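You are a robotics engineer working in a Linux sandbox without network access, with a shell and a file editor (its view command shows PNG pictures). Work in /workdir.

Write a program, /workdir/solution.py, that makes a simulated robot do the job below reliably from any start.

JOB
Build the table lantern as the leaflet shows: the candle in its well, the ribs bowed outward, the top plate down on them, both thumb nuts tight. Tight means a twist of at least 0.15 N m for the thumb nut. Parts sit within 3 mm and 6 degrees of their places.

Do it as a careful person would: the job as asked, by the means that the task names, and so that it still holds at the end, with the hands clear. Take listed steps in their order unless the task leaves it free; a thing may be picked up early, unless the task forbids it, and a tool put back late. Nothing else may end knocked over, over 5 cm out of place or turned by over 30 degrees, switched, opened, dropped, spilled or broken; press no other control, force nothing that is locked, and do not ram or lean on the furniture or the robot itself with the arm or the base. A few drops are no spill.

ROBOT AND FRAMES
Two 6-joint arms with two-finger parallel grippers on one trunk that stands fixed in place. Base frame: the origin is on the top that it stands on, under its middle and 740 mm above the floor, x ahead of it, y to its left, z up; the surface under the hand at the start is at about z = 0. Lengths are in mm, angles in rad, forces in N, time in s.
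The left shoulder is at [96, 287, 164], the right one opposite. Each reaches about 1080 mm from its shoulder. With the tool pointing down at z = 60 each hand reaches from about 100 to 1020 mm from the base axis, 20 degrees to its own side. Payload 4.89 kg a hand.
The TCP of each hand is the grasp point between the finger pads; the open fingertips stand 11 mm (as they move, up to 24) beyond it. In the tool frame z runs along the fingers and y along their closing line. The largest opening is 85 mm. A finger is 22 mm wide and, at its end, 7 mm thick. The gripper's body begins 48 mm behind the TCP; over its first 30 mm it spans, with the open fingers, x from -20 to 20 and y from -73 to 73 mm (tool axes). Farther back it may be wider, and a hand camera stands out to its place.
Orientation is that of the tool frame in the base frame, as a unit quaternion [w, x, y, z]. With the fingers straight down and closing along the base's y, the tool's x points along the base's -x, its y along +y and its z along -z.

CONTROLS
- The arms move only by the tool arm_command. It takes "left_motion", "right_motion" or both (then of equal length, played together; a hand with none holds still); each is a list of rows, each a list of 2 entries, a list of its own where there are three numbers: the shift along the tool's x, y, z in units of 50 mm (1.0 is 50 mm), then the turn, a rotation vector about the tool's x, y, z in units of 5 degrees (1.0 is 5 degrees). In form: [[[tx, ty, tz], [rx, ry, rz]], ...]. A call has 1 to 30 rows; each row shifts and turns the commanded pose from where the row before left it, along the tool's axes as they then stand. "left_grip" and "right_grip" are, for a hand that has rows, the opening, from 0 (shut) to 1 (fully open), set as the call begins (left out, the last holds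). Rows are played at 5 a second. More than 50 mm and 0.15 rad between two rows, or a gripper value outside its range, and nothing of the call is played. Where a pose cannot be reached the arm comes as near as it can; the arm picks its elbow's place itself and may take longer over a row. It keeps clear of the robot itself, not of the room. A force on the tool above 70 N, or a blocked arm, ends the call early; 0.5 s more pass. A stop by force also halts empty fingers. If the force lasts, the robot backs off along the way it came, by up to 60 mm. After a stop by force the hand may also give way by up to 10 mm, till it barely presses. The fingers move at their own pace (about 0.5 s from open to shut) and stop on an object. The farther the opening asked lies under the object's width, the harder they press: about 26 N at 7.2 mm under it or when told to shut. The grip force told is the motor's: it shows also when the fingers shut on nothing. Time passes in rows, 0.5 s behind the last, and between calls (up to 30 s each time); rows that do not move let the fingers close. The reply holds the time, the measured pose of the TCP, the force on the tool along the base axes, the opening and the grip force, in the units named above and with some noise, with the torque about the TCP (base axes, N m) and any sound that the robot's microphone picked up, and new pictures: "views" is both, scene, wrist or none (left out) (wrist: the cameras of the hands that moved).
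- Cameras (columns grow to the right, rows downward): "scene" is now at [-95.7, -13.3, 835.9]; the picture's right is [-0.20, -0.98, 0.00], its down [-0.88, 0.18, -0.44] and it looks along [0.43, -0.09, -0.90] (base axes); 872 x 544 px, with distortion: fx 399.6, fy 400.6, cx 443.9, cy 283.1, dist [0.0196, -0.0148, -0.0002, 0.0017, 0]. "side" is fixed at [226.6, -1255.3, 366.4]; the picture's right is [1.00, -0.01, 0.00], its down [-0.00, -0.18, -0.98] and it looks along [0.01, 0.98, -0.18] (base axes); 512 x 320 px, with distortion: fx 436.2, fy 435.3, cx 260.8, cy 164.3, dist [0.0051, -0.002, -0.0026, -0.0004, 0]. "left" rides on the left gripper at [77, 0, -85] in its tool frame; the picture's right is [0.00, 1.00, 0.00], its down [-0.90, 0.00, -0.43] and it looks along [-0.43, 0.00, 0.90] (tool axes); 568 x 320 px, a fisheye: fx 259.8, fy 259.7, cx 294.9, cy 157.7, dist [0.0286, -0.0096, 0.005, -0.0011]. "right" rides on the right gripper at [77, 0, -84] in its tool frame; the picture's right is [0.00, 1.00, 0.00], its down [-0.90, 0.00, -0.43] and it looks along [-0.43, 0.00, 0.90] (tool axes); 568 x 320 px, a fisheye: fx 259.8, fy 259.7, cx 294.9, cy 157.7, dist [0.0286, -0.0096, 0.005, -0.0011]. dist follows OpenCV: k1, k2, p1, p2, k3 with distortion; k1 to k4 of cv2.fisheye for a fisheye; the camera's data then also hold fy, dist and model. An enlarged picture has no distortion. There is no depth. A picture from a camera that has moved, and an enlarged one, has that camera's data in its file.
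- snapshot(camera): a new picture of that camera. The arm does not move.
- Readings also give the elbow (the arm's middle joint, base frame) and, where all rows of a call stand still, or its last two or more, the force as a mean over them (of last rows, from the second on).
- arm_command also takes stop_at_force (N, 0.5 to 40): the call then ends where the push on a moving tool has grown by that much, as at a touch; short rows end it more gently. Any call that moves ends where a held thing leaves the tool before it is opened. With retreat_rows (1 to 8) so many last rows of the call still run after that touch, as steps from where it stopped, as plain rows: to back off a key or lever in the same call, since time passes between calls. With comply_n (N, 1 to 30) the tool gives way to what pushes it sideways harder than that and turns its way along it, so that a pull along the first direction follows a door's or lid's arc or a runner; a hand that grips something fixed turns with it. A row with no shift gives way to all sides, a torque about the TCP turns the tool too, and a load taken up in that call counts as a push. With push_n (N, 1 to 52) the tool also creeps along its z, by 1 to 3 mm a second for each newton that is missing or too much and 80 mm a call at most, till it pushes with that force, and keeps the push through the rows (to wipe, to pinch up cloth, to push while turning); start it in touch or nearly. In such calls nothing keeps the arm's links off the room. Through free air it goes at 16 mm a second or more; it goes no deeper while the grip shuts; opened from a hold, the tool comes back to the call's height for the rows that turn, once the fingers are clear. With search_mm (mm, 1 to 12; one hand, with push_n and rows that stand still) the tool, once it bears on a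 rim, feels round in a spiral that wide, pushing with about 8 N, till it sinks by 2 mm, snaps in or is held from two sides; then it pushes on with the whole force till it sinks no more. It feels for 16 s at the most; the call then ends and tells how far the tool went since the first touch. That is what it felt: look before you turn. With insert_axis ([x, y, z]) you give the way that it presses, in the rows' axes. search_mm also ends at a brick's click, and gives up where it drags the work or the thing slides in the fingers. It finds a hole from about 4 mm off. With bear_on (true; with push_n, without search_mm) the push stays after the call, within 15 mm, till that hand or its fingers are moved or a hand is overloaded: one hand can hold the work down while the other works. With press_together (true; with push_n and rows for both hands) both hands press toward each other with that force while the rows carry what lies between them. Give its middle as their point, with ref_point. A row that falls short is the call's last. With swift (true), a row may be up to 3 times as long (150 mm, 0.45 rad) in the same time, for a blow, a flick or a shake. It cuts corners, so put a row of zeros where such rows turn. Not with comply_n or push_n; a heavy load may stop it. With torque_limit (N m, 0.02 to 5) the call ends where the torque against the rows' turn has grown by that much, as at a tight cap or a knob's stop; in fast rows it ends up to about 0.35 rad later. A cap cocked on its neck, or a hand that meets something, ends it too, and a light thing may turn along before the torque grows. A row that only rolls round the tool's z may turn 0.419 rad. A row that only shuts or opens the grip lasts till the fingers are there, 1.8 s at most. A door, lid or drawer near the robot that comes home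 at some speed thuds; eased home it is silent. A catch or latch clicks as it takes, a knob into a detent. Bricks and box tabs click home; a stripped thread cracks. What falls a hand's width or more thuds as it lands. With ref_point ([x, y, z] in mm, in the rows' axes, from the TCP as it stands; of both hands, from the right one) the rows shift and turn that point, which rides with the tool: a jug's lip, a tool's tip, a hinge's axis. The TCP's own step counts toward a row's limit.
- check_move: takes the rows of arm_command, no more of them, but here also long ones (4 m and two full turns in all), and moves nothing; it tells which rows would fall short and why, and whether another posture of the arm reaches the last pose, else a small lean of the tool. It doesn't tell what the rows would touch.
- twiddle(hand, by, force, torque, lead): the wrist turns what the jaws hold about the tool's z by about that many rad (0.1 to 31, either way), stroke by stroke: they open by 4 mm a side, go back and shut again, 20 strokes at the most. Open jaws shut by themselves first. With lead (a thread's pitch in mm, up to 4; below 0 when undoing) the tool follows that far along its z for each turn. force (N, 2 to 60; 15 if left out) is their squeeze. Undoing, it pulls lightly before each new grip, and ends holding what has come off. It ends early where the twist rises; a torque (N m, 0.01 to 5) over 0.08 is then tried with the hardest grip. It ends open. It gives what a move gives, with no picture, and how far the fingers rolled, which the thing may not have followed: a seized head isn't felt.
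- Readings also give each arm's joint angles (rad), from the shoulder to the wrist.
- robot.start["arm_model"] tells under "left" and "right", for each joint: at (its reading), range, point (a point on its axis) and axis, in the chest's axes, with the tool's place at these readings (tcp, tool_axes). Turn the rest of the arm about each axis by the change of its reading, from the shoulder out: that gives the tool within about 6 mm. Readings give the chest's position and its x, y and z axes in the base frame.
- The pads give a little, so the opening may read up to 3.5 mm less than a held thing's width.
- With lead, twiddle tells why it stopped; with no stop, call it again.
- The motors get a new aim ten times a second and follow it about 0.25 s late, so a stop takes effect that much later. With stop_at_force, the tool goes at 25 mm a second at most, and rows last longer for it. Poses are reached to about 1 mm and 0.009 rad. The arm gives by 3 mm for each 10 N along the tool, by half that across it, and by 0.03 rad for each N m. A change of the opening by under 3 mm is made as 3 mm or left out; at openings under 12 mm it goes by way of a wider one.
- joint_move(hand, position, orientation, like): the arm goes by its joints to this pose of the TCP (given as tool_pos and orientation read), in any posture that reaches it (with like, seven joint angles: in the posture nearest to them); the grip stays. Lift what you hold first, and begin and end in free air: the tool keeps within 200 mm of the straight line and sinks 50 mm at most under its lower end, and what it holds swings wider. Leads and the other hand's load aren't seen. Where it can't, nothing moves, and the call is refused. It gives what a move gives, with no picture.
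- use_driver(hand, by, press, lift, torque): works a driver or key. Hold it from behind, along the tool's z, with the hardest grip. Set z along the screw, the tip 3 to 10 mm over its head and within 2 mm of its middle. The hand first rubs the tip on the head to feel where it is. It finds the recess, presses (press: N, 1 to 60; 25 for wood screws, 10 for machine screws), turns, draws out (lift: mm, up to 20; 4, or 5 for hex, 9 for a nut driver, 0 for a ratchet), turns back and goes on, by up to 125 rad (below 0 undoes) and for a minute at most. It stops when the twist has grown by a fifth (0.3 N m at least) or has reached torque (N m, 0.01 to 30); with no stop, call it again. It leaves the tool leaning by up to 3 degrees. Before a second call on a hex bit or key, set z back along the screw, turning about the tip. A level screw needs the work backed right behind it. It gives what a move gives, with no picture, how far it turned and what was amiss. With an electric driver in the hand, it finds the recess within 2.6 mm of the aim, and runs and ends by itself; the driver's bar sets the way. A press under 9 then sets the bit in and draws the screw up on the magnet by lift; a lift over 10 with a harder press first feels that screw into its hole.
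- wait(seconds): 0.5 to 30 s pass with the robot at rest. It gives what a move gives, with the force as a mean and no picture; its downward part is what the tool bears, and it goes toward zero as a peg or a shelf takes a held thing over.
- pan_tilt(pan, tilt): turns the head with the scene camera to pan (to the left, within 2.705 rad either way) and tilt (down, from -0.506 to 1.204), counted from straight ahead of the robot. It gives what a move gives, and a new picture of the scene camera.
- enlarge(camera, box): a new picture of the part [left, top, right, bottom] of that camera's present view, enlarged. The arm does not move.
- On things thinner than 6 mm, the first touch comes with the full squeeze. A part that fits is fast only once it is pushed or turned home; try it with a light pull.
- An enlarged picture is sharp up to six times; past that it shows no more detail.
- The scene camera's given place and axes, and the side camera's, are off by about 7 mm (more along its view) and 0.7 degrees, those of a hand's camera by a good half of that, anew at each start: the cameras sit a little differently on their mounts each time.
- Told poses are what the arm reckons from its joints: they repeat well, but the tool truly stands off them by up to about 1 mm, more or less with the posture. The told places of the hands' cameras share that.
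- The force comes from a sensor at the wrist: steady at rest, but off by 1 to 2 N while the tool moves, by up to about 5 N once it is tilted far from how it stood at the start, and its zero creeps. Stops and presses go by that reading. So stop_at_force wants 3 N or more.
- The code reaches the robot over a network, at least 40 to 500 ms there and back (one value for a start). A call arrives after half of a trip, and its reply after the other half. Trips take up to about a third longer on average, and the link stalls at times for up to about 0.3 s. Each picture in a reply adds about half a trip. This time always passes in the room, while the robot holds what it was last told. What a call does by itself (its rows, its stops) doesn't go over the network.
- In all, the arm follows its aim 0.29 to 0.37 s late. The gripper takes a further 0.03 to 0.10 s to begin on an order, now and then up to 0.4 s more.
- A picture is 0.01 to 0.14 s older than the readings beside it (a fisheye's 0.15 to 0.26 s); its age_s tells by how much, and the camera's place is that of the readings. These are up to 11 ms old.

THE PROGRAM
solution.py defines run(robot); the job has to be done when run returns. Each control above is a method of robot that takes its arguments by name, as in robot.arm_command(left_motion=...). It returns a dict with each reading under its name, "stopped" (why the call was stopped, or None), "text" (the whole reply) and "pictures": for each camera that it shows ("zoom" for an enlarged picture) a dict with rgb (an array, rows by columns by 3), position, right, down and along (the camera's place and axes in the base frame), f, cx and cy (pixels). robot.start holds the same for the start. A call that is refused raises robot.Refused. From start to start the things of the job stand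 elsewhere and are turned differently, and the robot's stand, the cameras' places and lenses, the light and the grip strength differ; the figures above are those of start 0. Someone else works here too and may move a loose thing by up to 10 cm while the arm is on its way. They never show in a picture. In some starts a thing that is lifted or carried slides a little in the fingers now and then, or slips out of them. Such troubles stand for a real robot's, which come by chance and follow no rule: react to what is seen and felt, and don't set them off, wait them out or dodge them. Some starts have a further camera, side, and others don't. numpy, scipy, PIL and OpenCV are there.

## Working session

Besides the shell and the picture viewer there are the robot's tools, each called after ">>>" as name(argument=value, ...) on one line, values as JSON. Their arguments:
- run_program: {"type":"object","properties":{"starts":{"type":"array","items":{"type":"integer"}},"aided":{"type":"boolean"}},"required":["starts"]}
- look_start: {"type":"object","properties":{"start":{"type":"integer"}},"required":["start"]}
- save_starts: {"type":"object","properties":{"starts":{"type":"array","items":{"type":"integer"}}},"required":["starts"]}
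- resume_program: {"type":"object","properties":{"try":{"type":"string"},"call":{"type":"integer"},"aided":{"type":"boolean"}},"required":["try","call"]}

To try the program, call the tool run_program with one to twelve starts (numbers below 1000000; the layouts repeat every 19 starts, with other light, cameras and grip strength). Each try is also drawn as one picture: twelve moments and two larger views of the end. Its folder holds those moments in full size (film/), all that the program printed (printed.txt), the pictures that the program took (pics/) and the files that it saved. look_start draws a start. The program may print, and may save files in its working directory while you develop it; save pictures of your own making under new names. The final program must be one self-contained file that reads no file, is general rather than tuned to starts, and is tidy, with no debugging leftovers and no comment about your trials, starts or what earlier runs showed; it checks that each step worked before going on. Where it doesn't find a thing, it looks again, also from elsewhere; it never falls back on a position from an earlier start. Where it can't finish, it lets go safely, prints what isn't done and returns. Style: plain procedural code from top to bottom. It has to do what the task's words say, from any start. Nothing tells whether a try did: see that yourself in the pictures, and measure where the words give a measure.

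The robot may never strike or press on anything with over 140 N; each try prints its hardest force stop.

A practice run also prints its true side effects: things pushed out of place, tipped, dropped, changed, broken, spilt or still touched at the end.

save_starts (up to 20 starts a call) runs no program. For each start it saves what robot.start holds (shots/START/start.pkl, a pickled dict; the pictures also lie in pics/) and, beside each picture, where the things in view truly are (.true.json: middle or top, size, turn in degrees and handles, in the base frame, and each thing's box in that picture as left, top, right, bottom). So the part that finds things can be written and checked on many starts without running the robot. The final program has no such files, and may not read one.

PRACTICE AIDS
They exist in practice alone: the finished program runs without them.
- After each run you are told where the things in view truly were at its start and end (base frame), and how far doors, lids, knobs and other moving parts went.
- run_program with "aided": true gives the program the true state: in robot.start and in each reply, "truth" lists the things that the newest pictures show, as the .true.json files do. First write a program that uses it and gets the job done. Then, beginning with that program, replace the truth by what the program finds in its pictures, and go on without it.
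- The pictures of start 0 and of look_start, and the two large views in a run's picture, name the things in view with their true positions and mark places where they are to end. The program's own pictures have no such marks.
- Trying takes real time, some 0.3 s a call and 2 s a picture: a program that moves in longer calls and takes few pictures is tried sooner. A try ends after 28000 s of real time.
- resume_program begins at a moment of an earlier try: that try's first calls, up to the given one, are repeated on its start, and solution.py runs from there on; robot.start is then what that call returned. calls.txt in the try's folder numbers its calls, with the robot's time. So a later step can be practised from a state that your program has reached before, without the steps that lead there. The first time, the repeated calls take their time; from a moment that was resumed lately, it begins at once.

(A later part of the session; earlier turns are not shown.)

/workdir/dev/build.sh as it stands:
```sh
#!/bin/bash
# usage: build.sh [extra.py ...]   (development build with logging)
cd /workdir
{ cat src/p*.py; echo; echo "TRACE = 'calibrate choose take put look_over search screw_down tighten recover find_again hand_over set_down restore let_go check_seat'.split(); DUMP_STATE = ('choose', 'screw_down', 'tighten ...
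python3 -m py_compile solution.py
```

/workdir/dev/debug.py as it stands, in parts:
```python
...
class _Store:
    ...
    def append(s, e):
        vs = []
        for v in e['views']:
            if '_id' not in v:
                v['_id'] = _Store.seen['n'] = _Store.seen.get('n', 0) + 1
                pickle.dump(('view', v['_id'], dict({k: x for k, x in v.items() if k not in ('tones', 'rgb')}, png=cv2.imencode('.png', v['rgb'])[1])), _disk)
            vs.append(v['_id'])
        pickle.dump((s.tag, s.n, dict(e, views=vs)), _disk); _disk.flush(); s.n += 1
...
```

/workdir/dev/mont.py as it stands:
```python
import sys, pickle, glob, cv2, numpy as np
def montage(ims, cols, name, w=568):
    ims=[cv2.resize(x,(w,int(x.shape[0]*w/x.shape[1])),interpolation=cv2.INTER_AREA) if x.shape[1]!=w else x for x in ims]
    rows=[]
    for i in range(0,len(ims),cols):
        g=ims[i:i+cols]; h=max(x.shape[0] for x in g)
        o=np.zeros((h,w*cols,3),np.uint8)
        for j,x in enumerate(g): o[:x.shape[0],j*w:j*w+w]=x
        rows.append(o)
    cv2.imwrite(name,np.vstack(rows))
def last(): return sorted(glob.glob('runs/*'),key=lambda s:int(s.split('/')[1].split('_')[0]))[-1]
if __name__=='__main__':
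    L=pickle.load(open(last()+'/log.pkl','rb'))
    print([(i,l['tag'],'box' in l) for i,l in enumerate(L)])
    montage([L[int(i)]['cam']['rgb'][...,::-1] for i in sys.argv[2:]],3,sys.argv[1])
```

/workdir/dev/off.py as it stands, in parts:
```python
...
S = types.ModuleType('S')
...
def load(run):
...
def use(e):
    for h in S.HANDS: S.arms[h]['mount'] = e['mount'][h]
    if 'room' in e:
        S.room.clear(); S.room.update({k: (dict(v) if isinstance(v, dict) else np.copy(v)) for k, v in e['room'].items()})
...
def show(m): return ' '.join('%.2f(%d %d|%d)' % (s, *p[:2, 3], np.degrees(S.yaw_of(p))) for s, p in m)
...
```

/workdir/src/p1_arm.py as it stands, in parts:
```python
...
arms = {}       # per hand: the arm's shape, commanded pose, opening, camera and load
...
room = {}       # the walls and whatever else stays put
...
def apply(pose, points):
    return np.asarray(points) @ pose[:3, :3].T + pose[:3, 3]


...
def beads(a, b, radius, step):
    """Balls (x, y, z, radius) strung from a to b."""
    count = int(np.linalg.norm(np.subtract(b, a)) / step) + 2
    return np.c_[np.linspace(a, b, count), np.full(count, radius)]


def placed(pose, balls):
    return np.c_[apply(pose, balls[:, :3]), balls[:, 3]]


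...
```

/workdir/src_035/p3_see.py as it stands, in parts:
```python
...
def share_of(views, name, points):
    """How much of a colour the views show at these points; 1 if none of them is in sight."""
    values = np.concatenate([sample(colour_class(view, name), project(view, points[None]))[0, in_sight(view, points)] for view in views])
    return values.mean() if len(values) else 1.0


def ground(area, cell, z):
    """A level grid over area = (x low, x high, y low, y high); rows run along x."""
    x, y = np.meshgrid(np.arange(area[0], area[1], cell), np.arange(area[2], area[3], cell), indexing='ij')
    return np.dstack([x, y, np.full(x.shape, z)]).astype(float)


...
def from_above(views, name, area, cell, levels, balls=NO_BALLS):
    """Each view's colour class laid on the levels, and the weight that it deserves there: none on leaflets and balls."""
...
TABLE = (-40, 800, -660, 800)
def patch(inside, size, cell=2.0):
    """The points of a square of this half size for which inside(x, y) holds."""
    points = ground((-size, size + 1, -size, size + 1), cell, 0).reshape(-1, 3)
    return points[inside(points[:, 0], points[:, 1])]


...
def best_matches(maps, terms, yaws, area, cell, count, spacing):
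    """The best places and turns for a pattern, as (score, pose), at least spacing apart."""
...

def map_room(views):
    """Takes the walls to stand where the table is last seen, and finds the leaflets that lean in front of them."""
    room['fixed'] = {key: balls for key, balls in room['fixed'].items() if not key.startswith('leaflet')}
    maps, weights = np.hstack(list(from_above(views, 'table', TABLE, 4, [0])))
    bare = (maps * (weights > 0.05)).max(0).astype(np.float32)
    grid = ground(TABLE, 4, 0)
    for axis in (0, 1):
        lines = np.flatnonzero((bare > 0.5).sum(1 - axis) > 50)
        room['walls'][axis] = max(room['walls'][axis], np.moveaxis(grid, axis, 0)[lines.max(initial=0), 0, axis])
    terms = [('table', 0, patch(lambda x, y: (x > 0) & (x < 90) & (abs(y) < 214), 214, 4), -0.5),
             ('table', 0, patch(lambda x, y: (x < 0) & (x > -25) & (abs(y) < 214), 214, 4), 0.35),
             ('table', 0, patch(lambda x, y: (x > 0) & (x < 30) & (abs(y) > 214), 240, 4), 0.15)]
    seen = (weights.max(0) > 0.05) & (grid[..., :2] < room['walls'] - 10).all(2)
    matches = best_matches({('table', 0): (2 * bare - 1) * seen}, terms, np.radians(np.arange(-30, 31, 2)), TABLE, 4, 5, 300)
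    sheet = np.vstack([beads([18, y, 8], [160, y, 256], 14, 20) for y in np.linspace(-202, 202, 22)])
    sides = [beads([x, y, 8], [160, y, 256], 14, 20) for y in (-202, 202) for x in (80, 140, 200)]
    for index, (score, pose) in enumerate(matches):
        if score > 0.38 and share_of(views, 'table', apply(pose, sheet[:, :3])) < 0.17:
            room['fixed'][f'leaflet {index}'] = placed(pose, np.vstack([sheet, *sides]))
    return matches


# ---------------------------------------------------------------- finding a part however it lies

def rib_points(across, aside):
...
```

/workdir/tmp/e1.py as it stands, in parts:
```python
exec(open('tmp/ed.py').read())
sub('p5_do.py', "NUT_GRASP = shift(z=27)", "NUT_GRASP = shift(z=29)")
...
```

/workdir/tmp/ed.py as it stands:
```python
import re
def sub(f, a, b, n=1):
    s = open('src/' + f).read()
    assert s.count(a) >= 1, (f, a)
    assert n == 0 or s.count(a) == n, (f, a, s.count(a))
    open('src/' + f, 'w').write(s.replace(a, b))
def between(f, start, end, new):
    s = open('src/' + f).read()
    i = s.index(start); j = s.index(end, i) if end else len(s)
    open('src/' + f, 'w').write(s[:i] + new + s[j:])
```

View /workdir/tmp/a.png

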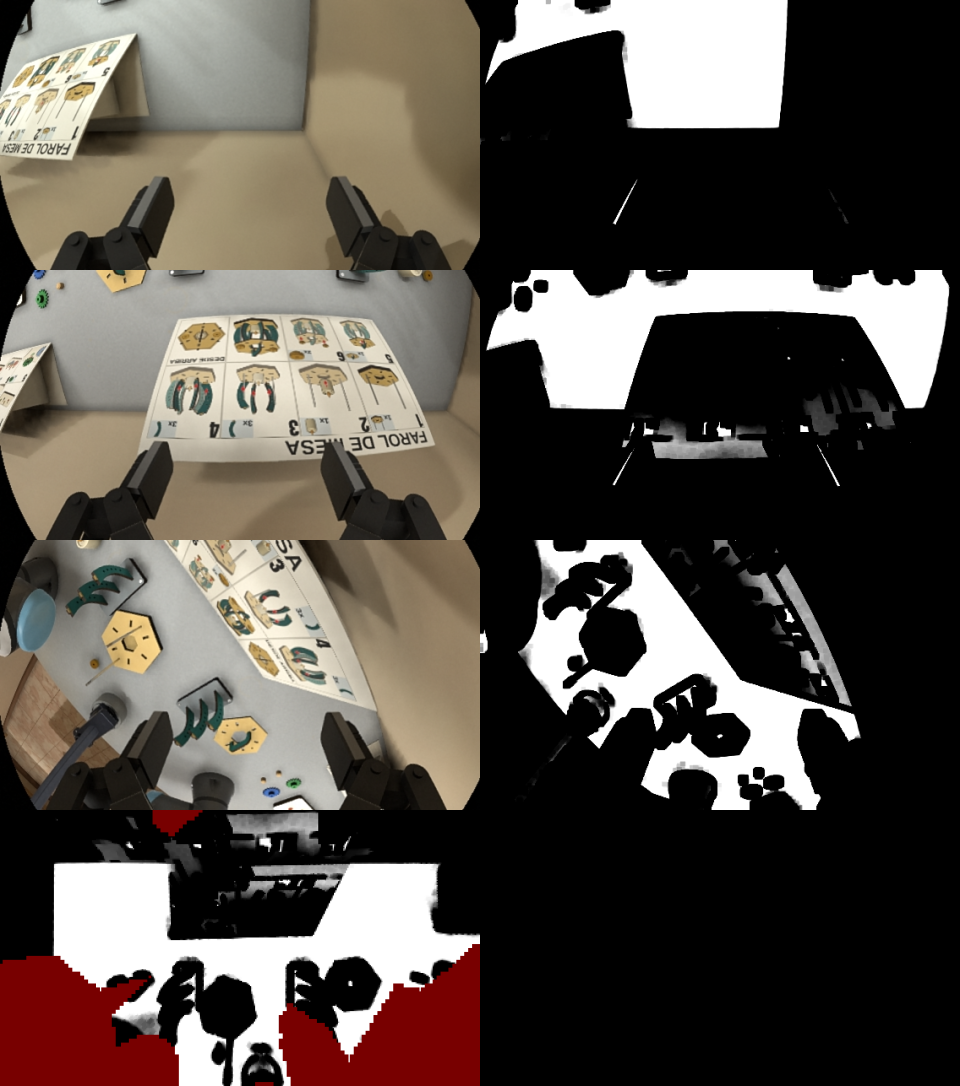

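```bash
cd /workdir; cp -r src src_043; python3 - <<'E'
exec(open('tmp/ed.py').read())
between('p3_see.py', "def map_room(views):", "# ---------------------------------------------------------------- finding a part however", '''def map_room(views):
    """Takes the walls to stand where the bare table ends, and finds the leaflets that lean in front of them."""
    room['fixed'] = {key: balls for key, balls in room['fixed'].items() if not key.startswith('leaflet')}
    maps, weights = np.hstack(list(from_above(views, 'table', TABLE, 4, [0])))
    bare = (maps * (weights > 0.05)).max(0).astype(np.float32)
    grid = ground(TABLE, 4, 0)
    for axis in (0, 1):
        beyond = np.moveaxis(grid, axis, 0)[:, 0, axis] > room['walls'][axis]
        room['walls'][axis] += 4 * np.cumprod((bare > 0.5).sum(1 - axis)[beyond] > 35).sum()
    terms = [('table', 0, patch(lambda x, y: (x > 0) & (x < 90) & (abs(y) < 214), 214, 4), -0.5),
             ('table', 0, patch(lambda x, y: (x < 0) & (x > -25) & (abs(y) < 214), 214, 4), 0.35),
             ('table', 0, patch(lambda x, y: (x > 0) & (x < 30) & (abs(y) > 214), 240, 4), 0.15)]
    seen = (weights.max(0) > 0.05) & (grid[..., :2] < room['walls'] - 10).all(2)
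    matches = best_matches({('table', 0): (2 * bare - 1) * seen}, terms, np.radians(np.arange(-30, 31, 2)), TABLE, 4, 7, 300)
    sheet = np.vstack([beads([18, y, 8], [160, y, 256], 14, 20) for y in np.linspace(-202, 202, 22)])
    sides = [beads([x, y, 8], [160, y, 256], 14, 20) for y in (-202, 202) for x in (80, 140, 200)]
    for index, (score, pose) in enumerate(matches):
        at_wall = pose[0, 3] > max(room['walls'][0] - 330, matches[0][1][0, 3] - 100)
        if score > 0.7 or (score > 0.38 and at_wall and share_of(views, 'table', apply(pose, sheet[:, :3])) < 0.17):
            room['fixed'][f'leaflet {index}'] = placed(pose, np.vstack([sheet, *sides]))
    return matches


''')
E
cat > dev/t16.py <<'E'
import sys; sys.path.insert(0,'/workdir/dev')
from off import *
def test(tag, sets, w0):
    out=[]
    walls=np.array(w0,float)
    for e in sets:
        use(e); S.room['walls']=walls.copy()
        m=S.map_room(e['views']); walls=S.room['walls'].copy()
        acc=[int(k[-1]) for k in S.room['fixed'] if 'leaflet' in k]
        out.append('%d,%d '%tuple(walls)+show([m[i] for i in acc]))
    print(tag, ' ; '.join(out), ' OLD', e['room']['walls'])
for f in sorted(glob.glob('/workdir/tmp/room_1*.pkl')):
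    d=pickle.load(open(f,'rb')); S.arms.clear(); S.arms.update(d['arms'])
    V=d['spots'][0]['views']
    test(f[-7:-4], [dict(d['spots'][0], views=V[:2]), d['spots'][0], d['spots'][1]], [570,530])
for r in sorted(glob.glob('/workdir/runs/043_*/log.pkl')):
    L=load(r.split('/')[-2]); R=[s for s in L['spots'] if s['kind']=='room']
    test(r.split('/')[-2][-3:], R[:3] if len(R)==3 else [R[0],R[1],R[8]], R[0]['room']['walls'])
E
python3 dev/t16.py | cut -c1-210
```

```text
101 634,718 0.82(408 104|-2) 0.53(416 -632|-2) ; 634,730 0.86(408 104|-2) 0.53(416 -632|-2) ; 634,730 0.87(412 108|-2) 0.52(416 -636|-2)  OLD [632. 724.]
102 738,626 0.85(500 52|2) ; 738,630 0.86(504 48|2) ; 738,630 0.86(500 44|4)  OLD [736. 628.]
103 738,578 0.91(512 4|0) ; 738,578 0.90(512 4|0) ; 738,582 0.86(512 4|0)  OLD [736. 580.]
104 638,574 0.56(384 16|-4) ; 638,582 0.78(372 -32|-2) ; 638,582 0.81(372 -12|-2)  OLD [636. 576.]
105 738,686 0.93(524 116|2) 0.43(520 -660|-2) ; 738,686 0.94(524 116|0) 0.43(520 -660|-2) ; 738,686 0.91(524 116|0) 0.42(516 -660|-2)  OLD [736. 684.]
106 734,578 0.72(456 16|-4) ; 738,578 0.71(460 16|-4) ; 738,578 0.74(464 16|-4)  OLD [741.62 568.  ]
107 738,578 0.92(504 84|-4) ; 738,578 0.94(504 80|-4) ; 738,582 0.92(508 80|-4)  OLD [736. 576.]
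108 682,530 0.90(472 -48|0) ; 686,530 0.90(472 -52|0) ; 686,530 0.87(472 -52|0)  OLD [684. 530.]
109 634,730 0.88(420 148|2) 0.51(420 -628|-2) ; 638,730 0.89(420 160|0) 0.51(420 -632|-2) ; 638,730 0.89(424 152|0) 0.51(420 -632|-2)  OLD [636. 728.]
110 742,678 0.89(516 48|0) 0.42(520 -660|-2) ; 742,678 0.89(516 48|0) 0.42(520 -660|-2) ; 742,682 0.80(516 48|-2)  OLD [740. 680.]
111 694,722 0.90(476 164|0) 0.51(476 -640|-2) ; 694,722 0.91(476 164|0) 0.51(476 -640|-2) ; 694,730 0.83(476 168|0) 0.52(468 -636|-2)  OLD [692. 724.]
112 638,634 0.89(412 68|2) ; 638,634 0.89(412 68|2) ; 638,634 0.84(412 60|2)  OLD [636. 632.]
113 690,574 0.86(436 -8|2) ; 690,574 0.94(436 -8|2) ; 690,582 0.88(440 -8|2)  OLD [688. 576.]
114 690,626 0.92(440 -20|4) ; 690,638 0.92(440 -20|4) ; 690,638 0.88(440 -12|2)  OLD [688. 636.]
115 738,626 0.91(492 -48|12) ; 738,626 0.93(492 -48|12) ; 738,630 0.90(484 -44|9)  OLD [736. 628.]
116 734,726 0.87(516 148|-2) 0.51(516 -640|-2) ; 734,734 0.89(524 148|-2) 0.51(516 -640|-2) ; 738,734 0.90(520 152|-2) 0.51(520 -636|-2)  OLD [736. 732.]
117 746,622 0.83(480 4|-2) ; 746,634 0.87(476 8|-2) ; 746,634 0.80(472 0|-2)  OLD [740. 628.]
118 638,726 0.94(412 116|-2) 0.52(416 -632|-2) ; 642,726 0.94(416 116|-2) 0.51(416 -640|-2) ; 642,730 0.92(420 112|-2) 0.52(420 -636|-2)  OLD [640. 728.]
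119 690,626 0.90(476 48|0) ; 690,634 0.89(476 48|0) ; 690,634 0.85(472 44|0)  OLD [688. 632.]
120 630,722 0.88(412 108|-2) 0.52(412 -632|-2) ; 642,730 0.90(412 108|-2) 0.52(420 -640|-2) ; 642,730 0.86(412 108|-2) 0.51(416 -640|-2)  OLD [640. 728.]
121 730,634 0.86(500 56|2) ; 734,634 0.91(500 44|4) ; 734,634 0.87(500 52|2)  OLD [732. 632.]
122 738,582 0.90(508 -4|0) ; 738,582 0.93(508 4|0) ; 738,582 0.87(512 4|0)  OLD [736. 580.]
123 638,578 0.58(376 20|-4) ; 638,578 0.68(368 -36|-4) ; 638,578 0.82(380 4|-6)  OLD [636. 576.]
124 742,686 0.89(524 116|2) 0.43(524 -660|-2) ; 742,686 0.93(524 116|0) 0.70(244 -180|-22) 0.43(524 -660|-2) ; 742,686 0.88(524 120|0) 0.42(516 -660|-2)  OLD [736. 684.]
125 734,586 0.85(464 28|-6) ; 742,586 0.88(472 32|-8) ; 742,586 0.89(472 28|-6)  OLD [740. 584.]
126 734,582 0.93(500 80|-4) ; 742,582 0.91(504 80|-4) ; 742,582 0.86(508 76|-4)  OLD [740. 576.]
127 690,530 0.92(468 -48|0) ; 690,530 0.92(468 -48|0) ; 690,530 0.88(472 -48|0)  OLD [688. 530.]
128 638,722 0.91(424 148|0) 0.53(420 -632|-2) ; 638,730 0.90(424 148|0) 0.53(420 -632|-2) ; 638,730 0.90(424 152|0) 0.53(420 -636|-2)  OLD [636. 728.]
131 639,636 0.86(400 64|2) 0.39(484 -224|29) ; 639,636 0.91(408 60|2) 0.39(488 -232|29) ; 639,636 0.89(412 64|2)  OLD [636. 624.]
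143 742,677 0.89(532 112|2) 0.41(520 -660|-2) ; 742,681 0.88(532 112|2) 0.41(520 -660|-2) ; 742,681 0.89(528 116|2) 0.42(520 -660|-2)  OLD [740. 680.]
144 728,578 0.85(464 24|-8) ; 740,578 0.87(468 24|-8) ; 740,578 0.87(472 28|-6)  OLD [736. 576.]
145 737,574 0.88(508 76|-4) ; 737,582 0.90(508 76|-4) ; 737,582 0.83(508 76|-4) 0.50(556 376|-18)  OLD [736. 580.]
146 691,530 0.85(472 -48|2) ; 691,530 0.88(472 -52|2) ; 691,530 0.88(472 -52|2) 0.38(544 240|-29)  OLD [688. 530.]
147 646,722 0.90(424 148|0) 0.51(424 -640|-2) ; 646,726 0.90(424 152|0) 0.51(424 -640|-2) ; 646,730 0.89(424 152|0) 0.52(420 -636|-2)  OLD [644. 720.]
148 738,674 0.92(512 48|-2) 0.42(516 -660|-2) ; 738,686 0.92(512 48|-2) 0.42(516 -660|-2) ; 738,686 0.90(516 48|-2) 0.42(516 -660|-2)  OLD [736. 680.]
149 686,712 0.91(480 160|-2) 0.52(468 -632|-2) ; 686,716 0.91(480 160|-2) 0.52(468 -636|-2) ; 686,724 0.87(476 160|0) 0.52(468 -636|-2)  OLD [684. 708.]
150 638,655 0.87(408 64|2) ; 638,655 0.87(408 64|2) ; 638,655 0.82(408 72|0)  OLD [748.   655.14]
151 686,566 0.91(440 -12|2) ; 686,578 0.94(440 -8|2) ; 686,578 0.91(440 -8|2)  OLD [684. 572.]
169 638,632 0.86(412 60|2) 0.45(488 -232|29) ; 638,636 0.88(412 60|2) 0.45(488 -232|29) ; 638,636 0.84(408 72|0) 0.43(484 -220|29)  OLD [636. 636.]
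```

```bash
cd /workdir; python3 - <<'E'
exec(open('tmp/ed.py').read())
sub('p3_see.py', """        at_wall = pose[0, 3] > max(room['walls'][0] - 330, matches[0][1][0, 3] - 100)
        if score > 0.7 or (score > 0.38 and at_wall and share_of(views, 'table', apply(pose, sheet[:, :3])) < 0.17):""",
"""        at_wall = pose[0, 3] > max(room['walls'][0] - 360, matches[0][1][0, 3] - 100)
        if at_wall and score > (0.38 if share_of(views, 'table', apply(pose, sheet[:, :3])) < 0.17 else 0.65):""")
E
python3 dev/t16.py | grep "^124\|^131\|^150\|^104\|^123" | cut -c1-210; dev/build.sh
```

```text
104 638,574 0.56(384 16|-4) ; 638,582 0.78(372 -32|-2) ; 638,582 0.81(372 -12|-2)  OLD [636. 576.]
123 638,578 0.58(376 20|-4) ; 638,578 0.68(368 -36|-4) ; 638,578 0.82(380 4|-6)  OLD [636. 576.]
124 742,686 0.89(524 116|2) 0.43(524 -660|-2) ; 742,686 0.93(524 116|0) 0.43(524 -660|-2) ; 742,686 0.88(524 120|0) 0.42(516 -660|-2)  OLD [736. 684.]
131 639,636 0.86(400 64|2) 0.39(484 -224|29) ; 639,636 0.91(408 60|2) 0.39(488 -232|29) ; 639,636 0.89(412 64|2)  OLD [636. 624.]
150 638,655 0.87(408 64|2) ; 638,655 0.87(408 64|2) ; 638,655 0.82(408 72|0)  OLD [748.   655.14]
```

>>> run_program(starts=[131,143,144,145,146,147,150,162,163,164,165,166], aided=true)

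```text
start 131: the program ran to its end; ended at 1425 s after 665 calls; force stops 0; side effects: ln rib5 is still touched; picture: runs/044_start131/film.png
truly, at the start (base frame, mm): lantern base middle [207.0, 102.0, 78.0], turned -168.0 degrees; electric candle middle [276.0, 358.0, 35.0], turned 29.0 degrees; lantern rib middle [220.0, 227.0, 75.0], turned 90.0 degrees; lantern rib middle [265.0, 227.0, 75.0], turned 90.0 degrees; lantern rib middle [310.0, 227.0, 75.0], turned 90.0 degrees; lantern rib middle [220.0, -127.0, 75.0], turned -90.0 degrees; lantern rib middle [265.0, -127.0, 75.0], turned -90.0 degrees; lantern rib middle [310.0, -127.0, 75.0], turned -90.0 degrees; top plate middle [274.0, -270.0, 24.0], turned 96.0 degrees; thumb nut middle [67.0, 127.0, 8.0], turned -50.0 degrees; thumb nut middle [274.0, 432.0, 8.0], turned -92.0 degrees; leaflet middle [513.0, 69.0, 133.0], turned -88.0 degrees
truly, at the end (base frame, mm): lantern base middle [210.0, 107.0, 78.0], turned -168.0 degrees; electric candle middle [217.0, 102.0, 44.0], turned 27.0 degrees; lantern rib middle [200.0, 165.0, 76.0], turned 102.0 degrees; lantern rib middle [156.0, 125.0, 75.0], turned 162.0 degrees; lantern rib middle [251.0, 143.0, 75.0], turned 41.0 degrees; lantern rib middle [221.0, 54.0, 75.0], turned -77.0 degrees; lantern rib middle [182.0, 88.0, 29.0], turned 162.0 degrees; lantern rib middle [239.0, -115.0, 268.0], turned -148.0 degrees; top plate middle [274.0, -270.0, 24.0], turned 96.0 degrees; thumb nut middle [67.0, 127.0, 8.0], turned -50.0 degrees; thumb nut middle [274.0, 432.0, 8.0], turned -92.0 degrees; leaflet middle [513.0, 69.0, 133.0], turned -88.0 degrees; axle cap middle [290.0, -470.0, 9.0], turned -90.0 degrees; axle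 cap middle [230.0, -475.0, 9.0], turned -90.0 degrees
cannot find every rib
cannot find every rib
cannot find every rib
the rib 5 has slipped out of the fingers
the rib 5 has slipped out of the fingers
the rib 3 has slipped out of the fingers
no room to put the rib 4 as it sits in the fingers
the rib 4 does not sit right
the right arm has no free way
the rib 4 does not sit right
cannot see how the rib 4 sits in the fingers
cannot see how the rib 4 sits in the fingers
cannot see how the rib 4 sits in the fingers
nowhere to set the rib 4 down
nowhere to set the rib 4 down
nowhere to set the rib 4 down
nowhere to set the rib 4 down
nowhere to set the rib 4 down
nowhere to set the rib 4 down
nowhere to set the rib 4 down
nowhere to set the rib 4 down
nowhere to set the rib 4 down
nowhere to set the rib 4 down
nowhere to set the rib 4 down
nowhere to set the rib 4 down
nowhere to set the rib 4 down
nowhere to set the rib 4 down
nowhere to set the rib 4 down
nowhere to set the rib 4 down
nowhere to set the rib 4 down
nowhere to set the rib 4 down
nowhere to set the rib 4 down
nowhere to set the rib 4 down
nowhere to set the rib 4 down
nowhere to set the rib 4 down
nowhere to set the rib 4 down
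Not done: putting a rib in its place, putting a rib in its place, putting a top in its place, putting a nut in its place, putting a nut in its place, screwing down nut 1, screwing down nut 2, tightening nut 1, tightening nut 2

start 143: the program ran to its end; ended at 811 s after 479 calls; force stops 0; side effects: none; picture: runs/044_start143/film.png
truly, at the start (base frame, mm): lantern base middle [312.0, 136.0, 78.0], turned -127.0 degrees; electric candle middle [163.0, 310.0, 35.0], turned -127.0 degrees; lantern rib middle [320.0, 277.0, 75.0], turned 90.0 degrees; lantern rib middle [365.0, 277.0, 75.0], turned 90.0 degrees; lantern rib middle [410.0, 277.0, 75.0], turned 90.0 degrees; lantern rib middle [320.0, -77.0, 75.0], turned -90.0 degrees; lantern rib middle [365.0, -77.0, 75.0], turned -90.0 degrees; lantern rib middle [410.0, -77.0, 75.0], turned -90.0 degrees; top plate middle [492.0, -260.0, 24.0], turned -54.0 degrees; thumb nut middle [450.0, 325.0, 8.0], turned -39.0 degrees; thumb nut middle [476.0, 460.0, 8.0], turned 116.0 degrees; axle cap middle [390.0, -420.0, 9.0], turned -90.0 degrees; green gear middle [405.0, -505.0, 10.0], turned 180.0 degrees; axle cap middle [330.0, -425.0, 9.0], turned -90.0 degrees; leaflet middle [631.0, 116.0, 133.0], turned -89.0 degrees
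truly, at the end (base frame, mm): lantern base middle [317.0, 139.0, 78.0], turned -130.0 degrees; electric candle middle [316.0, 139.0, 41.0], turned -122.0 degrees; lantern rib middle [368.0, 157.0, 75.0], turned 20.0 degrees; lantern rib middle [308.0, 85.0, 75.0], turned -100.0 degrees; lantern rib middle [275.0, 174.0, 75.0], turned 140.0 degrees; lantern rib middle [266.0, 120.0, 75.0], turned -160.0 degrees; lantern rib middle [326.0, 192.0, 75.0], turned 80.0 degrees; lantern rib middle [359.0, 104.0, 75.0], turned -40.0 degrees; top plate middle [317.0, 138.0, 162.0], turned 50.0 degrees; thumb nut middle [351.0, 180.0, 151.0], turned 6.0 degrees; thumb nut middle [282.0, 97.0, 151.0], turned 7.0 degrees; leaflet middle [631.0, 116.0, 133.0], turned -89.0 degrees
The lantern is built.

start 144: the program ran to its end; ended at 1168 s after 586 calls; force stops 0; side effects: none; picture: runs/044_start144/film.png
truly, at the start (base frame, mm): lantern base middle [267.0, -38.0, 78.0], turned -178.0 degrees; electric candle middle [369.0, 345.0, 35.0], turned -168.0 degrees; lantern rib middle [320.0, 176.0, 75.0], turned 90.0 degrees; lantern rib middle [365.0, 176.0, 75.0], turned 90.0 degrees; lantern rib middle [410.0, 176.0, 75.0], turned 90.0 degrees; lantern rib middle [320.0, -177.0, 75.0], turned -90.0 degrees; lantern rib middle [365.0, -177.0, 75.0], turned -90.0 degrees; lantern rib middle [410.0, -177.0, 75.0], turned -90.0 degrees; top plate middle [419.0, -396.0, 24.0], turned 21.0 degrees; thumb nut middle [224.0, 262.0, 8.0], turned -121.0 degrees; thumb nut middle [473.0, 289.0, 8.0], turned -146.0 degrees; leaflet middle [572.0, 11.0, 133.0], turned -98.0 degrees; axle cap middle [390.0, -520.0, 9.0], turned -90.0 degrees
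truly, at the end (base frame, mm): lantern base middle [269.0, -35.0, 78.0], turned -180.0 degrees; electric candle middle [270.0, -36.0, 41.0], turned 177.0 degrees; lantern rib middle [316.0, -7.0, 75.0], turned 30.0 degrees; lantern rib middle [269.0, -89.0, 75.0], turned -90.0 degrees; lantern rib middle [222.0, -7.0, 75.0], turned 150.0 degrees; lantern rib middle [269.0, 20.0, 75.0], turned 90.0 degrees; lantern rib middle [222.0, -62.0, 75.0], turned -150.0 degrees; lantern rib middle [316.0, -62.0, 75.0], turned -30.0 degrees; top plate middle [269.0, -35.0, 162.0], turned 0.0 degrees; thumb nut middle [323.0, -35.0, 151.0], turned -135.0 degrees; thumb nut middle [215.0, -35.0, 151.0], turned 64.0 degrees; leaflet middle [572.0, 11.0, 133.0], turned -98.0 degrees
the rib 1 has slipped out of the fingers
the left arm has no free way
the left arm has no free way
the left arm has no free way
the rib 1 is not where it was
the top is not in the fingers
The lantern is built.

start 145: the program ran to its end; ended at 1392 s after 601 calls; force stops 0; side effects: none; picture: runs/044_start145/film.png
truly, at the start (base frame, mm): lantern base middle [362.0, 39.0, 78.0], turned 77.0 degrees; electric candle middle [402.0, 328.0, 35.0], turned -179.0 degrees; lantern rib middle [320.0, 176.0, 75.0], turned 90.0 degrees; lantern rib middle [365.0, 176.0, 75.0], turned 90.0 degrees; lantern rib middle [410.0, 176.0, 75.0], turned 90.0 degrees; lantern rib middle [320.0, -177.0, 75.0], turned -90.0 degrees; lantern rib middle [365.0, -177.0, 75.0], turned -90.0 degrees; lantern rib middle [410.0, -177.0, 75.0], turned -90.0 degrees; top plate middle [423.0, -343.0, 24.0], turned -175.0 degrees; thumb nut middle [371.0, 268.0, 8.0], turned -74.0 degrees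; thumb nut middle [124.0, 280.0, 8.0], turned 96.0 degrees; leaflet middle [609.0, 71.0, 133.0], turned -95.0 degrees
truly, at the end (base frame, mm): lantern base middle [359.0, 42.0, 78.0], turned 74.0 degrees; electric candle middle [359.0, 42.0, 41.0], turned 170.0 degrees; lantern rib middle [411.0, 26.0, 75.0], turned -16.0 degrees; lantern rib middle [398.0, 79.0, 75.0], turned 44.0 degrees; lantern rib middle [372.0, -11.0, 75.0], turned -76.0 degrees; lantern rib middle [346.0, 95.0, 75.0], turned 104.0 degrees; lantern rib middle [306.0, 57.0, 75.0], turned 164.0 degrees; lantern rib middle [319.0, 4.0, 75.0], turned -136.0 degrees; top plate middle [359.0, 42.0, 162.0], turned -106.0 degrees; thumb nut middle [374.0, 93.0, 151.0], turned -149.0 degrees; thumb nut middle [344.0, -10.0, 151.0], turned 121.0 degrees; leaflet middle [609.0, 71.0, 133.0], turned -95.0 degrees
cannot find every rib
the rib 1 has slipped out of the fingers
The lantern is built.

start 146: the program ran to its end; ended at 758 s after 472 calls; force stops 0; side effects: none; picture: runs/044_start146/film.png
truly, at the start (base frame, mm): lantern base middle [354.0, -83.0, 78.0], turned 119.0 degrees; electric candle middle [383.0, 262.0, 35.0], turned -64.0 degrees; lantern rib middle [270.0, 127.0, 75.0], turned 90.0 degrees; lantern rib middle [315.0, 127.0, 75.0], turned 90.0 degrees; lantern rib middle [360.0, 127.0, 75.0], turned 90.0 degrees; lantern rib middle [270.0, -227.0, 75.0], turned -90.0 degrees; lantern rib middle [315.0, -227.0, 75.0], turned -90.0 degrees; lantern rib middle [360.0, -227.0, 75.0], turned -90.0 degrees; top plate middle [290.0, -418.0, 24.0], turned -25.0 degrees; thumb nut middle [192.0, 227.0, 8.0], turned 146.0 degrees; thumb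 nut middle [335.0, 58.0, 8.0], turned -155.0 degrees; leaflet middle [579.0, -50.0, 133.0], turned -90.0 degrees; axle cap middle [340.0, -570.0, 9.0], turned -90.0 degrees
truly, at the end (base frame, mm): lantern base middle [356.0, -90.0, 78.0], turned 117.0 degrees; electric candle middle [356.0, -89.0, 41.0], turned -96.0 degrees; lantern rib middle [359.0, -35.0, 75.0], turned 87.0 degrees; lantern rib middle [402.0, -120.0, 75.0], turned -32.0 degrees; lantern rib middle [405.0, -65.0, 75.0], turned 28.0 degrees; lantern rib middle [308.0, -115.0, 75.0], turned -153.0 degrees; lantern rib middle [310.0, -60.0, 75.0], turned 147.0 degrees; lantern rib middle [354.0, -144.0, 75.0], turned -93.0 degrees; top plate middle [356.0, -90.0, 162.0], turned -63.0 degrees; thumb nut middle [332.0, -42.0, 151.0], turned 119.0 degrees; thumb nut middle [381.0, -138.0, 151.0], turned -133.0 degrees; leaflet middle [579.0, -50.0, 133.0], turned -90.0 degrees
The lantern is built.

start 147: the program ran to its end; ended at 1022 s after 492 calls; force stops 0; side effects: none; picture: runs/044_start147/film.png
truly, at the start (base frame, mm): lantern base middle [211.0, 127.0, 78.0], turned 54.0 degrees; electric candle middle [87.0, 276.0, 35.0], turned -87.0 degrees; lantern rib middle [220.0, 327.0, 75.0], turned 90.0 degrees; lantern rib middle [265.0, 327.0, 75.0], turned 90.0 degrees; lantern rib middle [310.0, 327.0, 75.0], turned 90.0 degrees; lantern rib middle [220.0, -27.0, 75.0], turned -90.0 degrees; lantern rib middle [265.0, -27.0, 75.0], turned -90.0 degrees; lantern rib middle [310.0, -27.0, 75.0], turned -90.0 degrees; top plate middle [230.0, -170.0, 24.0], turned -96.0 degrees; thumb nut middle [151.0, 337.0, 8.0], turned 15.0 degrees; thumb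 nut middle [361.0, 351.0, 8.0], turned -116.0 degrees; axle cap middle [290.0, -370.0, 9.0], turned -90.0 degrees; green gear middle [305.0, -455.0, 10.0], turned 180.0 degrees; leaflet middle [529.0, 150.0, 133.0], turned -90.0 degrees; axle cap middle [230.0, -375.0, 9.0], turned -90.0 degrees; leaflet middle [529.0, -650.0, 133.0], turned -90.0 degrees
truly, at the end (base frame, mm): lantern base middle [218.0, 128.0, 78.0], turned 52.0 degrees; electric candle middle [218.0, 128.0, 41.0], turned -125.0 degrees; lantern rib middle [168.0, 108.0, 75.0], turned -158.0 degrees; lantern rib middle [175.0, 162.0, 75.0], turned 142.0 degrees; lantern rib middle [225.0, 182.0, 75.0], turned 82.0 degrees; lantern rib middle [268.0, 149.0, 75.0], turned 22.0 degrees; lantern rib middle [211.0, 74.0, 75.0], turned -98.0 degrees; lantern rib middle [261.0, 95.0, 75.0], turned -37.0 degrees; top plate middle [218.0, 128.0, 162.0], turned -128.0 degrees; thumb nut middle [185.0, 86.0, 151.0], turned 169.0 degrees; thumb nut middle [251.0, 171.0, 151.0], turned 159.0 degrees; leaflet middle [529.0, 150.0, 133.0], turned -90.0 degrees
The lantern is built.

start 150: the program ran to its end; ended at 893 s after 482 calls; force stops 0; side effects: none; picture: runs/044_start150/film.png
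truly, at the start (base frame, mm): lantern base middle [207.0, 102.0, 78.0], turned -168.0 degrees; electric candle middle [276.0, 358.0, 35.0], turned 29.0 degrees; lantern rib middle [220.0, 226.0, 75.0], turned 90.0 degrees; lantern rib middle [265.0, 226.0, 75.0], turned 90.0 degrees; lantern rib middle [310.0, 226.0, 75.0], turned 90.0 degrees; lantern rib middle [220.0, -127.0, 75.0], turned -90.0 degrees; lantern rib middle [265.0, -127.0, 75.0], turned -90.0 degrees; lantern rib middle [310.0, -127.0, 75.0], turned -90.0 degrees; top plate middle [274.0, -270.0, 24.0], turned 96.0 degrees; thumb nut middle [67.0, 126.0, 8.0], turned -50.0 degrees; thumb nut middle [274.0, 432.0, 8.0], turned -92.0 degrees; leaflet middle [513.0, 69.0, 133.0], turned -88.0 degrees
truly, at the end (base frame, mm): lantern base middle [210.0, 106.0, 78.0], turned -169.0 degrees; electric candle middle [210.0, 105.0, 41.0], turned 24.0 degrees; lantern rib middle [251.0, 141.0, 75.0], turned 41.0 degrees; lantern rib middle [158.0, 124.0, 75.0], turned 161.0 degrees; lantern rib middle [200.0, 159.0, 75.0], turned 101.0 degrees; lantern rib middle [220.0, 52.0, 75.0], turned -79.0 degrees; lantern rib middle [168.0, 71.0, 75.0], turned -139.0 degrees; lantern rib middle [262.0, 88.0, 75.0], turned -20.0 degrees; top plate middle [210.0, 106.0, 162.0], turned -169.0 degrees; thumb nut middle [157.0, 96.0, 151.0], turned -81.0 degrees; thumb nut middle [263.0, 116.0, 151.0], turned -168.0 degrees; leaflet middle [513.0, 69.0, 133.0], turned -88.0 degrees
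The lantern is built.

start 162: the program ran to its end; ended at 757 s after 465 calls; force stops 0; side effects: none; picture: runs/044_start162/film.png
truly, at the start (base frame, mm): lantern base middle [312.0, 136.0, 78.0], turned -127.0 degrees; electric candle middle [163.0, 310.0, 35.0], turned -127.0 degrees; lantern rib middle [320.0, 277.0, 75.0], turned 90.0 degrees; lantern rib middle [365.0, 277.0, 75.0], turned 90.0 degrees; lantern rib middle [410.0, 277.0, 75.0], turned 90.0 degrees; lantern rib middle [320.0, -77.0, 75.0], turned -90.0 degrees; lantern rib middle [365.0, -77.0, 75.0], turned -90.0 degrees; lantern rib middle [410.0, -77.0, 75.0], turned -90.0 degrees; top plate middle [492.0, -260.0, 24.0], turned -54.0 degrees; thumb nut middle [450.0, 325.0, 8.0], turned -39.0 degrees; thumb nut middle [476.0, 460.0, 8.0], turned 116.0 degrees; axle cap middle [390.0, -420.0, 9.0], turned -90.0 degrees; green gear middle [405.0, -505.0, 10.0], turned 180.0 degrees; axle cap middle [330.0, -425.0, 9.0], turned -90.0 degrees; leaflet middle [631.0, 116.0, 133.0], turned -89.0 degrees
truly, at the end (base frame, mm): lantern base middle [315.0, 139.0, 78.0], turned -129.0 degrees; electric candle middle [315.0, 139.0, 41.0], turned -166.0 degrees; lantern rib middle [272.0, 173.0, 75.0], turned 141.0 degrees; lantern rib middle [323.0, 193.0, 75.0], turned 81.0 degrees; lantern rib middle [264.0, 119.0, 75.0], turned -158.0 degrees; lantern rib middle [366.0, 159.0, 75.0], turned 21.0 degrees; lantern rib middle [307.0, 85.0, 75.0], turned -98.0 degrees; lantern rib middle [358.0, 104.0, 75.0], turned -39.0 degrees; top plate middle [315.0, 138.0, 162.0], turned 52.0 degrees; thumb nut middle [281.0, 97.0, 151.0], turned -111.0 degrees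; thumb nut middle [349.0, 181.0, 151.0], turned 97.0 degrees; leaflet middle [631.0, 116.0, 133.0], turned -89.0 degrees
The lantern is built.

start 163: the program ran to its end; ended at 854 s after 460 calls; force stops 0; side effects: none; picture: runs/044_start163/film.png
truly, at the start (base frame, mm): lantern base middle [267.0, -38.0, 78.0], turned -178.0 degrees; electric candle middle [369.0, 345.0, 35.0], turned -168.0 degrees; lantern rib middle [320.0, 176.0, 75.0], turned 90.0 degrees; lantern rib middle [365.0, 176.0, 75.0], turned 90.0 degrees; lantern rib middle [410.0, 176.0, 75.0], turned 90.0 degrees; lantern rib middle [320.0, -177.0, 75.0], turned -90.0 degrees; lantern rib middle [365.0, -177.0, 75.0], turned -90.0 degrees; lantern rib middle [410.0, -177.0, 75.0], turned -90.0 degrees; top plate middle [419.0, -396.0, 24.0], turned 21.0 degrees; thumb nut middle [224.0, 262.0, 8.0], turned -121.0 degrees; thumb nut middle [473.0, 289.0, 8.0], turned -146.0 degrees; leaflet middle [572.0, 11.0, 133.0], turned -98.0 degrees; axle cap middle [390.0, -520.0, 9.0], turned -90.0 degrees; axle cap middle [330.0, -525.0, 9.0], turned -90.0 degrees
truly, at the end (base frame, mm): lantern base middle [270.0, -35.0, 78.0], turned 178.0 degrees; electric candle middle [270.0, -36.0, 41.0], turned 177.0 degrees; lantern rib middle [319.0, -10.0, 75.0], turned 28.0 degrees; lantern rib middle [224.0, -7.0, 75.0], turned 148.0 degrees; lantern rib middle [272.0, 19.0, 75.0], turned 88.0 degrees; lantern rib middle [269.0, -90.0, 75.0], turned -92.0 degrees; lantern rib middle [317.0, -64.0, 75.0], turned -32.0 degrees; lantern rib middle [223.0, -61.0, 75.0], turned -152.0 degrees; top plate middle [271.0, -36.0, 162.0], turned -2.0 degrees; thumb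 nut middle [216.0, -34.0, 151.0], turned -179.0 degrees; thumb nut middle [324.0, -37.0, 151.0], turned -92.0 degrees; leaflet middle [572.0, 11.0, 133.0], turned -98.0 degrees
The lantern is built.

start 164: the program ran to its end; ended at 1110 s after 510 calls; force stops 0; side effects: none; picture: runs/044_start164/film.png
truly, at the start (base frame, mm): lantern base middle [362.0, 39.0, 78.0], turned 77.0 degrees; electric candle middle [402.0, 328.0, 35.0], turned -179.0 degrees; lantern rib middle [320.0, 177.0, 75.0], turned 90.0 degrees; lantern rib middle [365.0, 177.0, 75.0], turned 90.0 degrees; lantern rib middle [410.0, 177.0, 75.0], turned 90.0 degrees; lantern rib middle [320.0, -177.0, 75.0], turned -90.0 degrees; lantern rib middle [365.0, -177.0, 75.0], turned -90.0 degrees; lantern rib middle [410.0, -177.0, 75.0], turned -90.0 degrees; top plate middle [423.0, -343.0, 24.0], turned -175.0 degrees; thumb nut middle [371.0, 268.0, 8.0], turned -74.0 degrees; thumb nut middle [124.0, 280.0, 8.0], turned 96.0 degrees; leaflet middle [609.0, 71.0, 133.0], turned -95.0 degrees
truly, at the end (base frame, mm): lantern base middle [363.0, 32.0, 78.0], turned 75.0 degrees; electric candle middle [363.0, 32.0, 41.0], turned 136.0 degrees; lantern rib middle [310.0, 46.0, 75.0], turned 165.0 degrees; lantern rib middle [349.0, 85.0, 75.0], turned 105.0 degrees; lantern rib middle [325.0, -7.0, 75.0], turned -135.0 degrees; lantern rib middle [416.0, 18.0, 75.0], turned -15.0 degrees; lantern rib middle [378.0, -21.0, 75.0], turned -75.0 degrees; lantern rib middle [402.0, 71.0, 75.0], turned 45.0 degrees; top plate middle [363.0, 32.0, 162.0], turned -105.0 degrees; thumb nut middle [377.0, 84.0, 151.0], turned -104.0 degrees; thumb nut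 middle [350.0, -20.0, 151.0], turned 116.0 degrees; leaflet middle [609.0, 71.0, 133.0], turned -95.0 degrees
the nut 1 is not in the fingers
The lantern is built.

start 165: the program ran to its end; ended at 824 s after 473 calls; force stops 0; side effects: none; picture: runs/044_start165/film.png
truly, at the start (base frame, mm): lantern base middle [354.0, -83.0, 78.0], turned 119.0 degrees; electric candle middle [383.0, 262.0, 35.0], turned -64.0 degrees; lantern rib middle [270.0, 127.0, 75.0], turned 90.0 degrees; lantern rib middle [315.0, 127.0, 75.0], turned 90.0 degrees; lantern rib middle [360.0, 127.0, 75.0], turned 90.0 degrees; lantern rib middle [270.0, -227.0, 75.0], turned -90.0 degrees; lantern rib middle [315.0, -227.0, 75.0], turned -90.0 degrees; lantern rib middle [360.0, -227.0, 75.0], turned -90.0 degrees; top plate middle [290.0, -418.0, 24.0], turned -25.0 degrees; thumb nut middle [192.0, 227.0, 8.0], turned 146.0 degrees; thumb nut middle [335.0, 58.0, 8.0], turned -155.0 degrees; leaflet middle [579.0, -50.0, 133.0], turned -90.0 degrees; axle cap middle [340.0, -570.0, 9.0], turned -90.0 degrees
truly, at the end (base frame, mm): lantern base middle [354.0, -85.0, 78.0], turned 121.0 degrees; electric candle middle [354.0, -86.0, 41.0], turned -107.0 degrees; lantern rib middle [402.0, -57.0, 75.0], turned 31.0 degrees; lantern rib middle [402.0, -112.0, 75.0], turned -29.0 degrees; lantern rib middle [354.0, -31.0, 75.0], turned 91.0 degrees; lantern rib middle [308.0, -113.0, 75.0], turned -149.0 degrees; lantern rib middle [307.0, -59.0, 75.0], turned 151.0 degrees; lantern rib middle [355.0, -140.0, 75.0], turned -90.0 degrees; top plate middle [354.0, -85.0, 162.0], turned -59.0 degrees; thumb nut middle [327.0, -39.0, 151.0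], turned 77.0 degrees; thumb nut middle [382.0, -132.0, 151.0], turned -148.0 degrees; leaflet middle [579.0, -50.0, 133.0], turned -90.0 degrees
The lantern is built.

start 166: the program ran to its end; ended at 1046 s after 512 calls; force stops 0; side effects: none; picture: runs/044_start166/film.png
truly, at the start (base frame, mm): lantern base middle [211.0, 127.0, 78.0], turned 54.0 degrees; electric candle middle [87.0, 276.0, 35.0], turned -87.0 degrees; lantern rib middle [220.0, 327.0, 75.0], turned 90.0 degrees; lantern rib middle [265.0, 327.0, 75.0], turned 90.0 degrees; lantern rib middle [310.0, 327.0, 75.0], turned 90.0 degrees; lantern rib middle [220.0, -27.0, 75.0], turned -90.0 degrees; lantern rib middle [265.0, -27.0, 75.0], turned -90.0 degrees; lantern rib middle [310.0, -27.0, 75.0], turned -90.0 degrees; top plate middle [230.0, -170.0, 24.0], turned -96.0 degrees; thumb nut middle [151.0, 337.0, 8.0], turned 15.0 degrees; thumb nut middle [361.0, 351.0, 8.0], turned -116.0 degrees; axle cap middle [290.0, -370.0, 9.0], turned -90.0 degrees; green gear middle [305.0, -455.0, 10.0], turned 180.0 degrees; axle cap middle [230.0, -375.0, 9.0], turned -90.0 degrees; leaflet middle [529.0, 150.0, 133.0], turned -90.0 degrees; leaflet middle [529.0, -650.0, 133.0], turned -90.0 degrees
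truly, at the end (base frame, mm): lantern base middle [217.0, 129.0, 78.0], turned 50.0 degrees; electric candle middle [217.0, 130.0, 41.0], turned -127.0 degrees; lantern rib middle [166.0, 110.0, 75.0], turned -160.0 degrees; lantern rib middle [226.0, 183.0, 75.0], turned 80.0 degrees; lantern rib middle [175.0, 164.0, 75.0], turned 141.0 degrees; lantern rib middle [208.0, 75.0, 75.0], turned -100.0 degrees; lantern rib middle [268.0, 148.0, 75.0], turned 20.0 degrees; lantern rib middle [259.0, 94.0, 75.0], turned -40.0 degrees; top plate middle [217.0, 129.0, 162.0], turned 51.0 degrees; thumb nut middle [183.0, 87.0, 151.0], turned 142.0 degrees; thumb nut middle [251.0, 170.0, 151.0], turned -173.0 degrees; leaflet middle [529.0, 150.0, 133.0], turned -90.0 degrees
The lantern is built.
```

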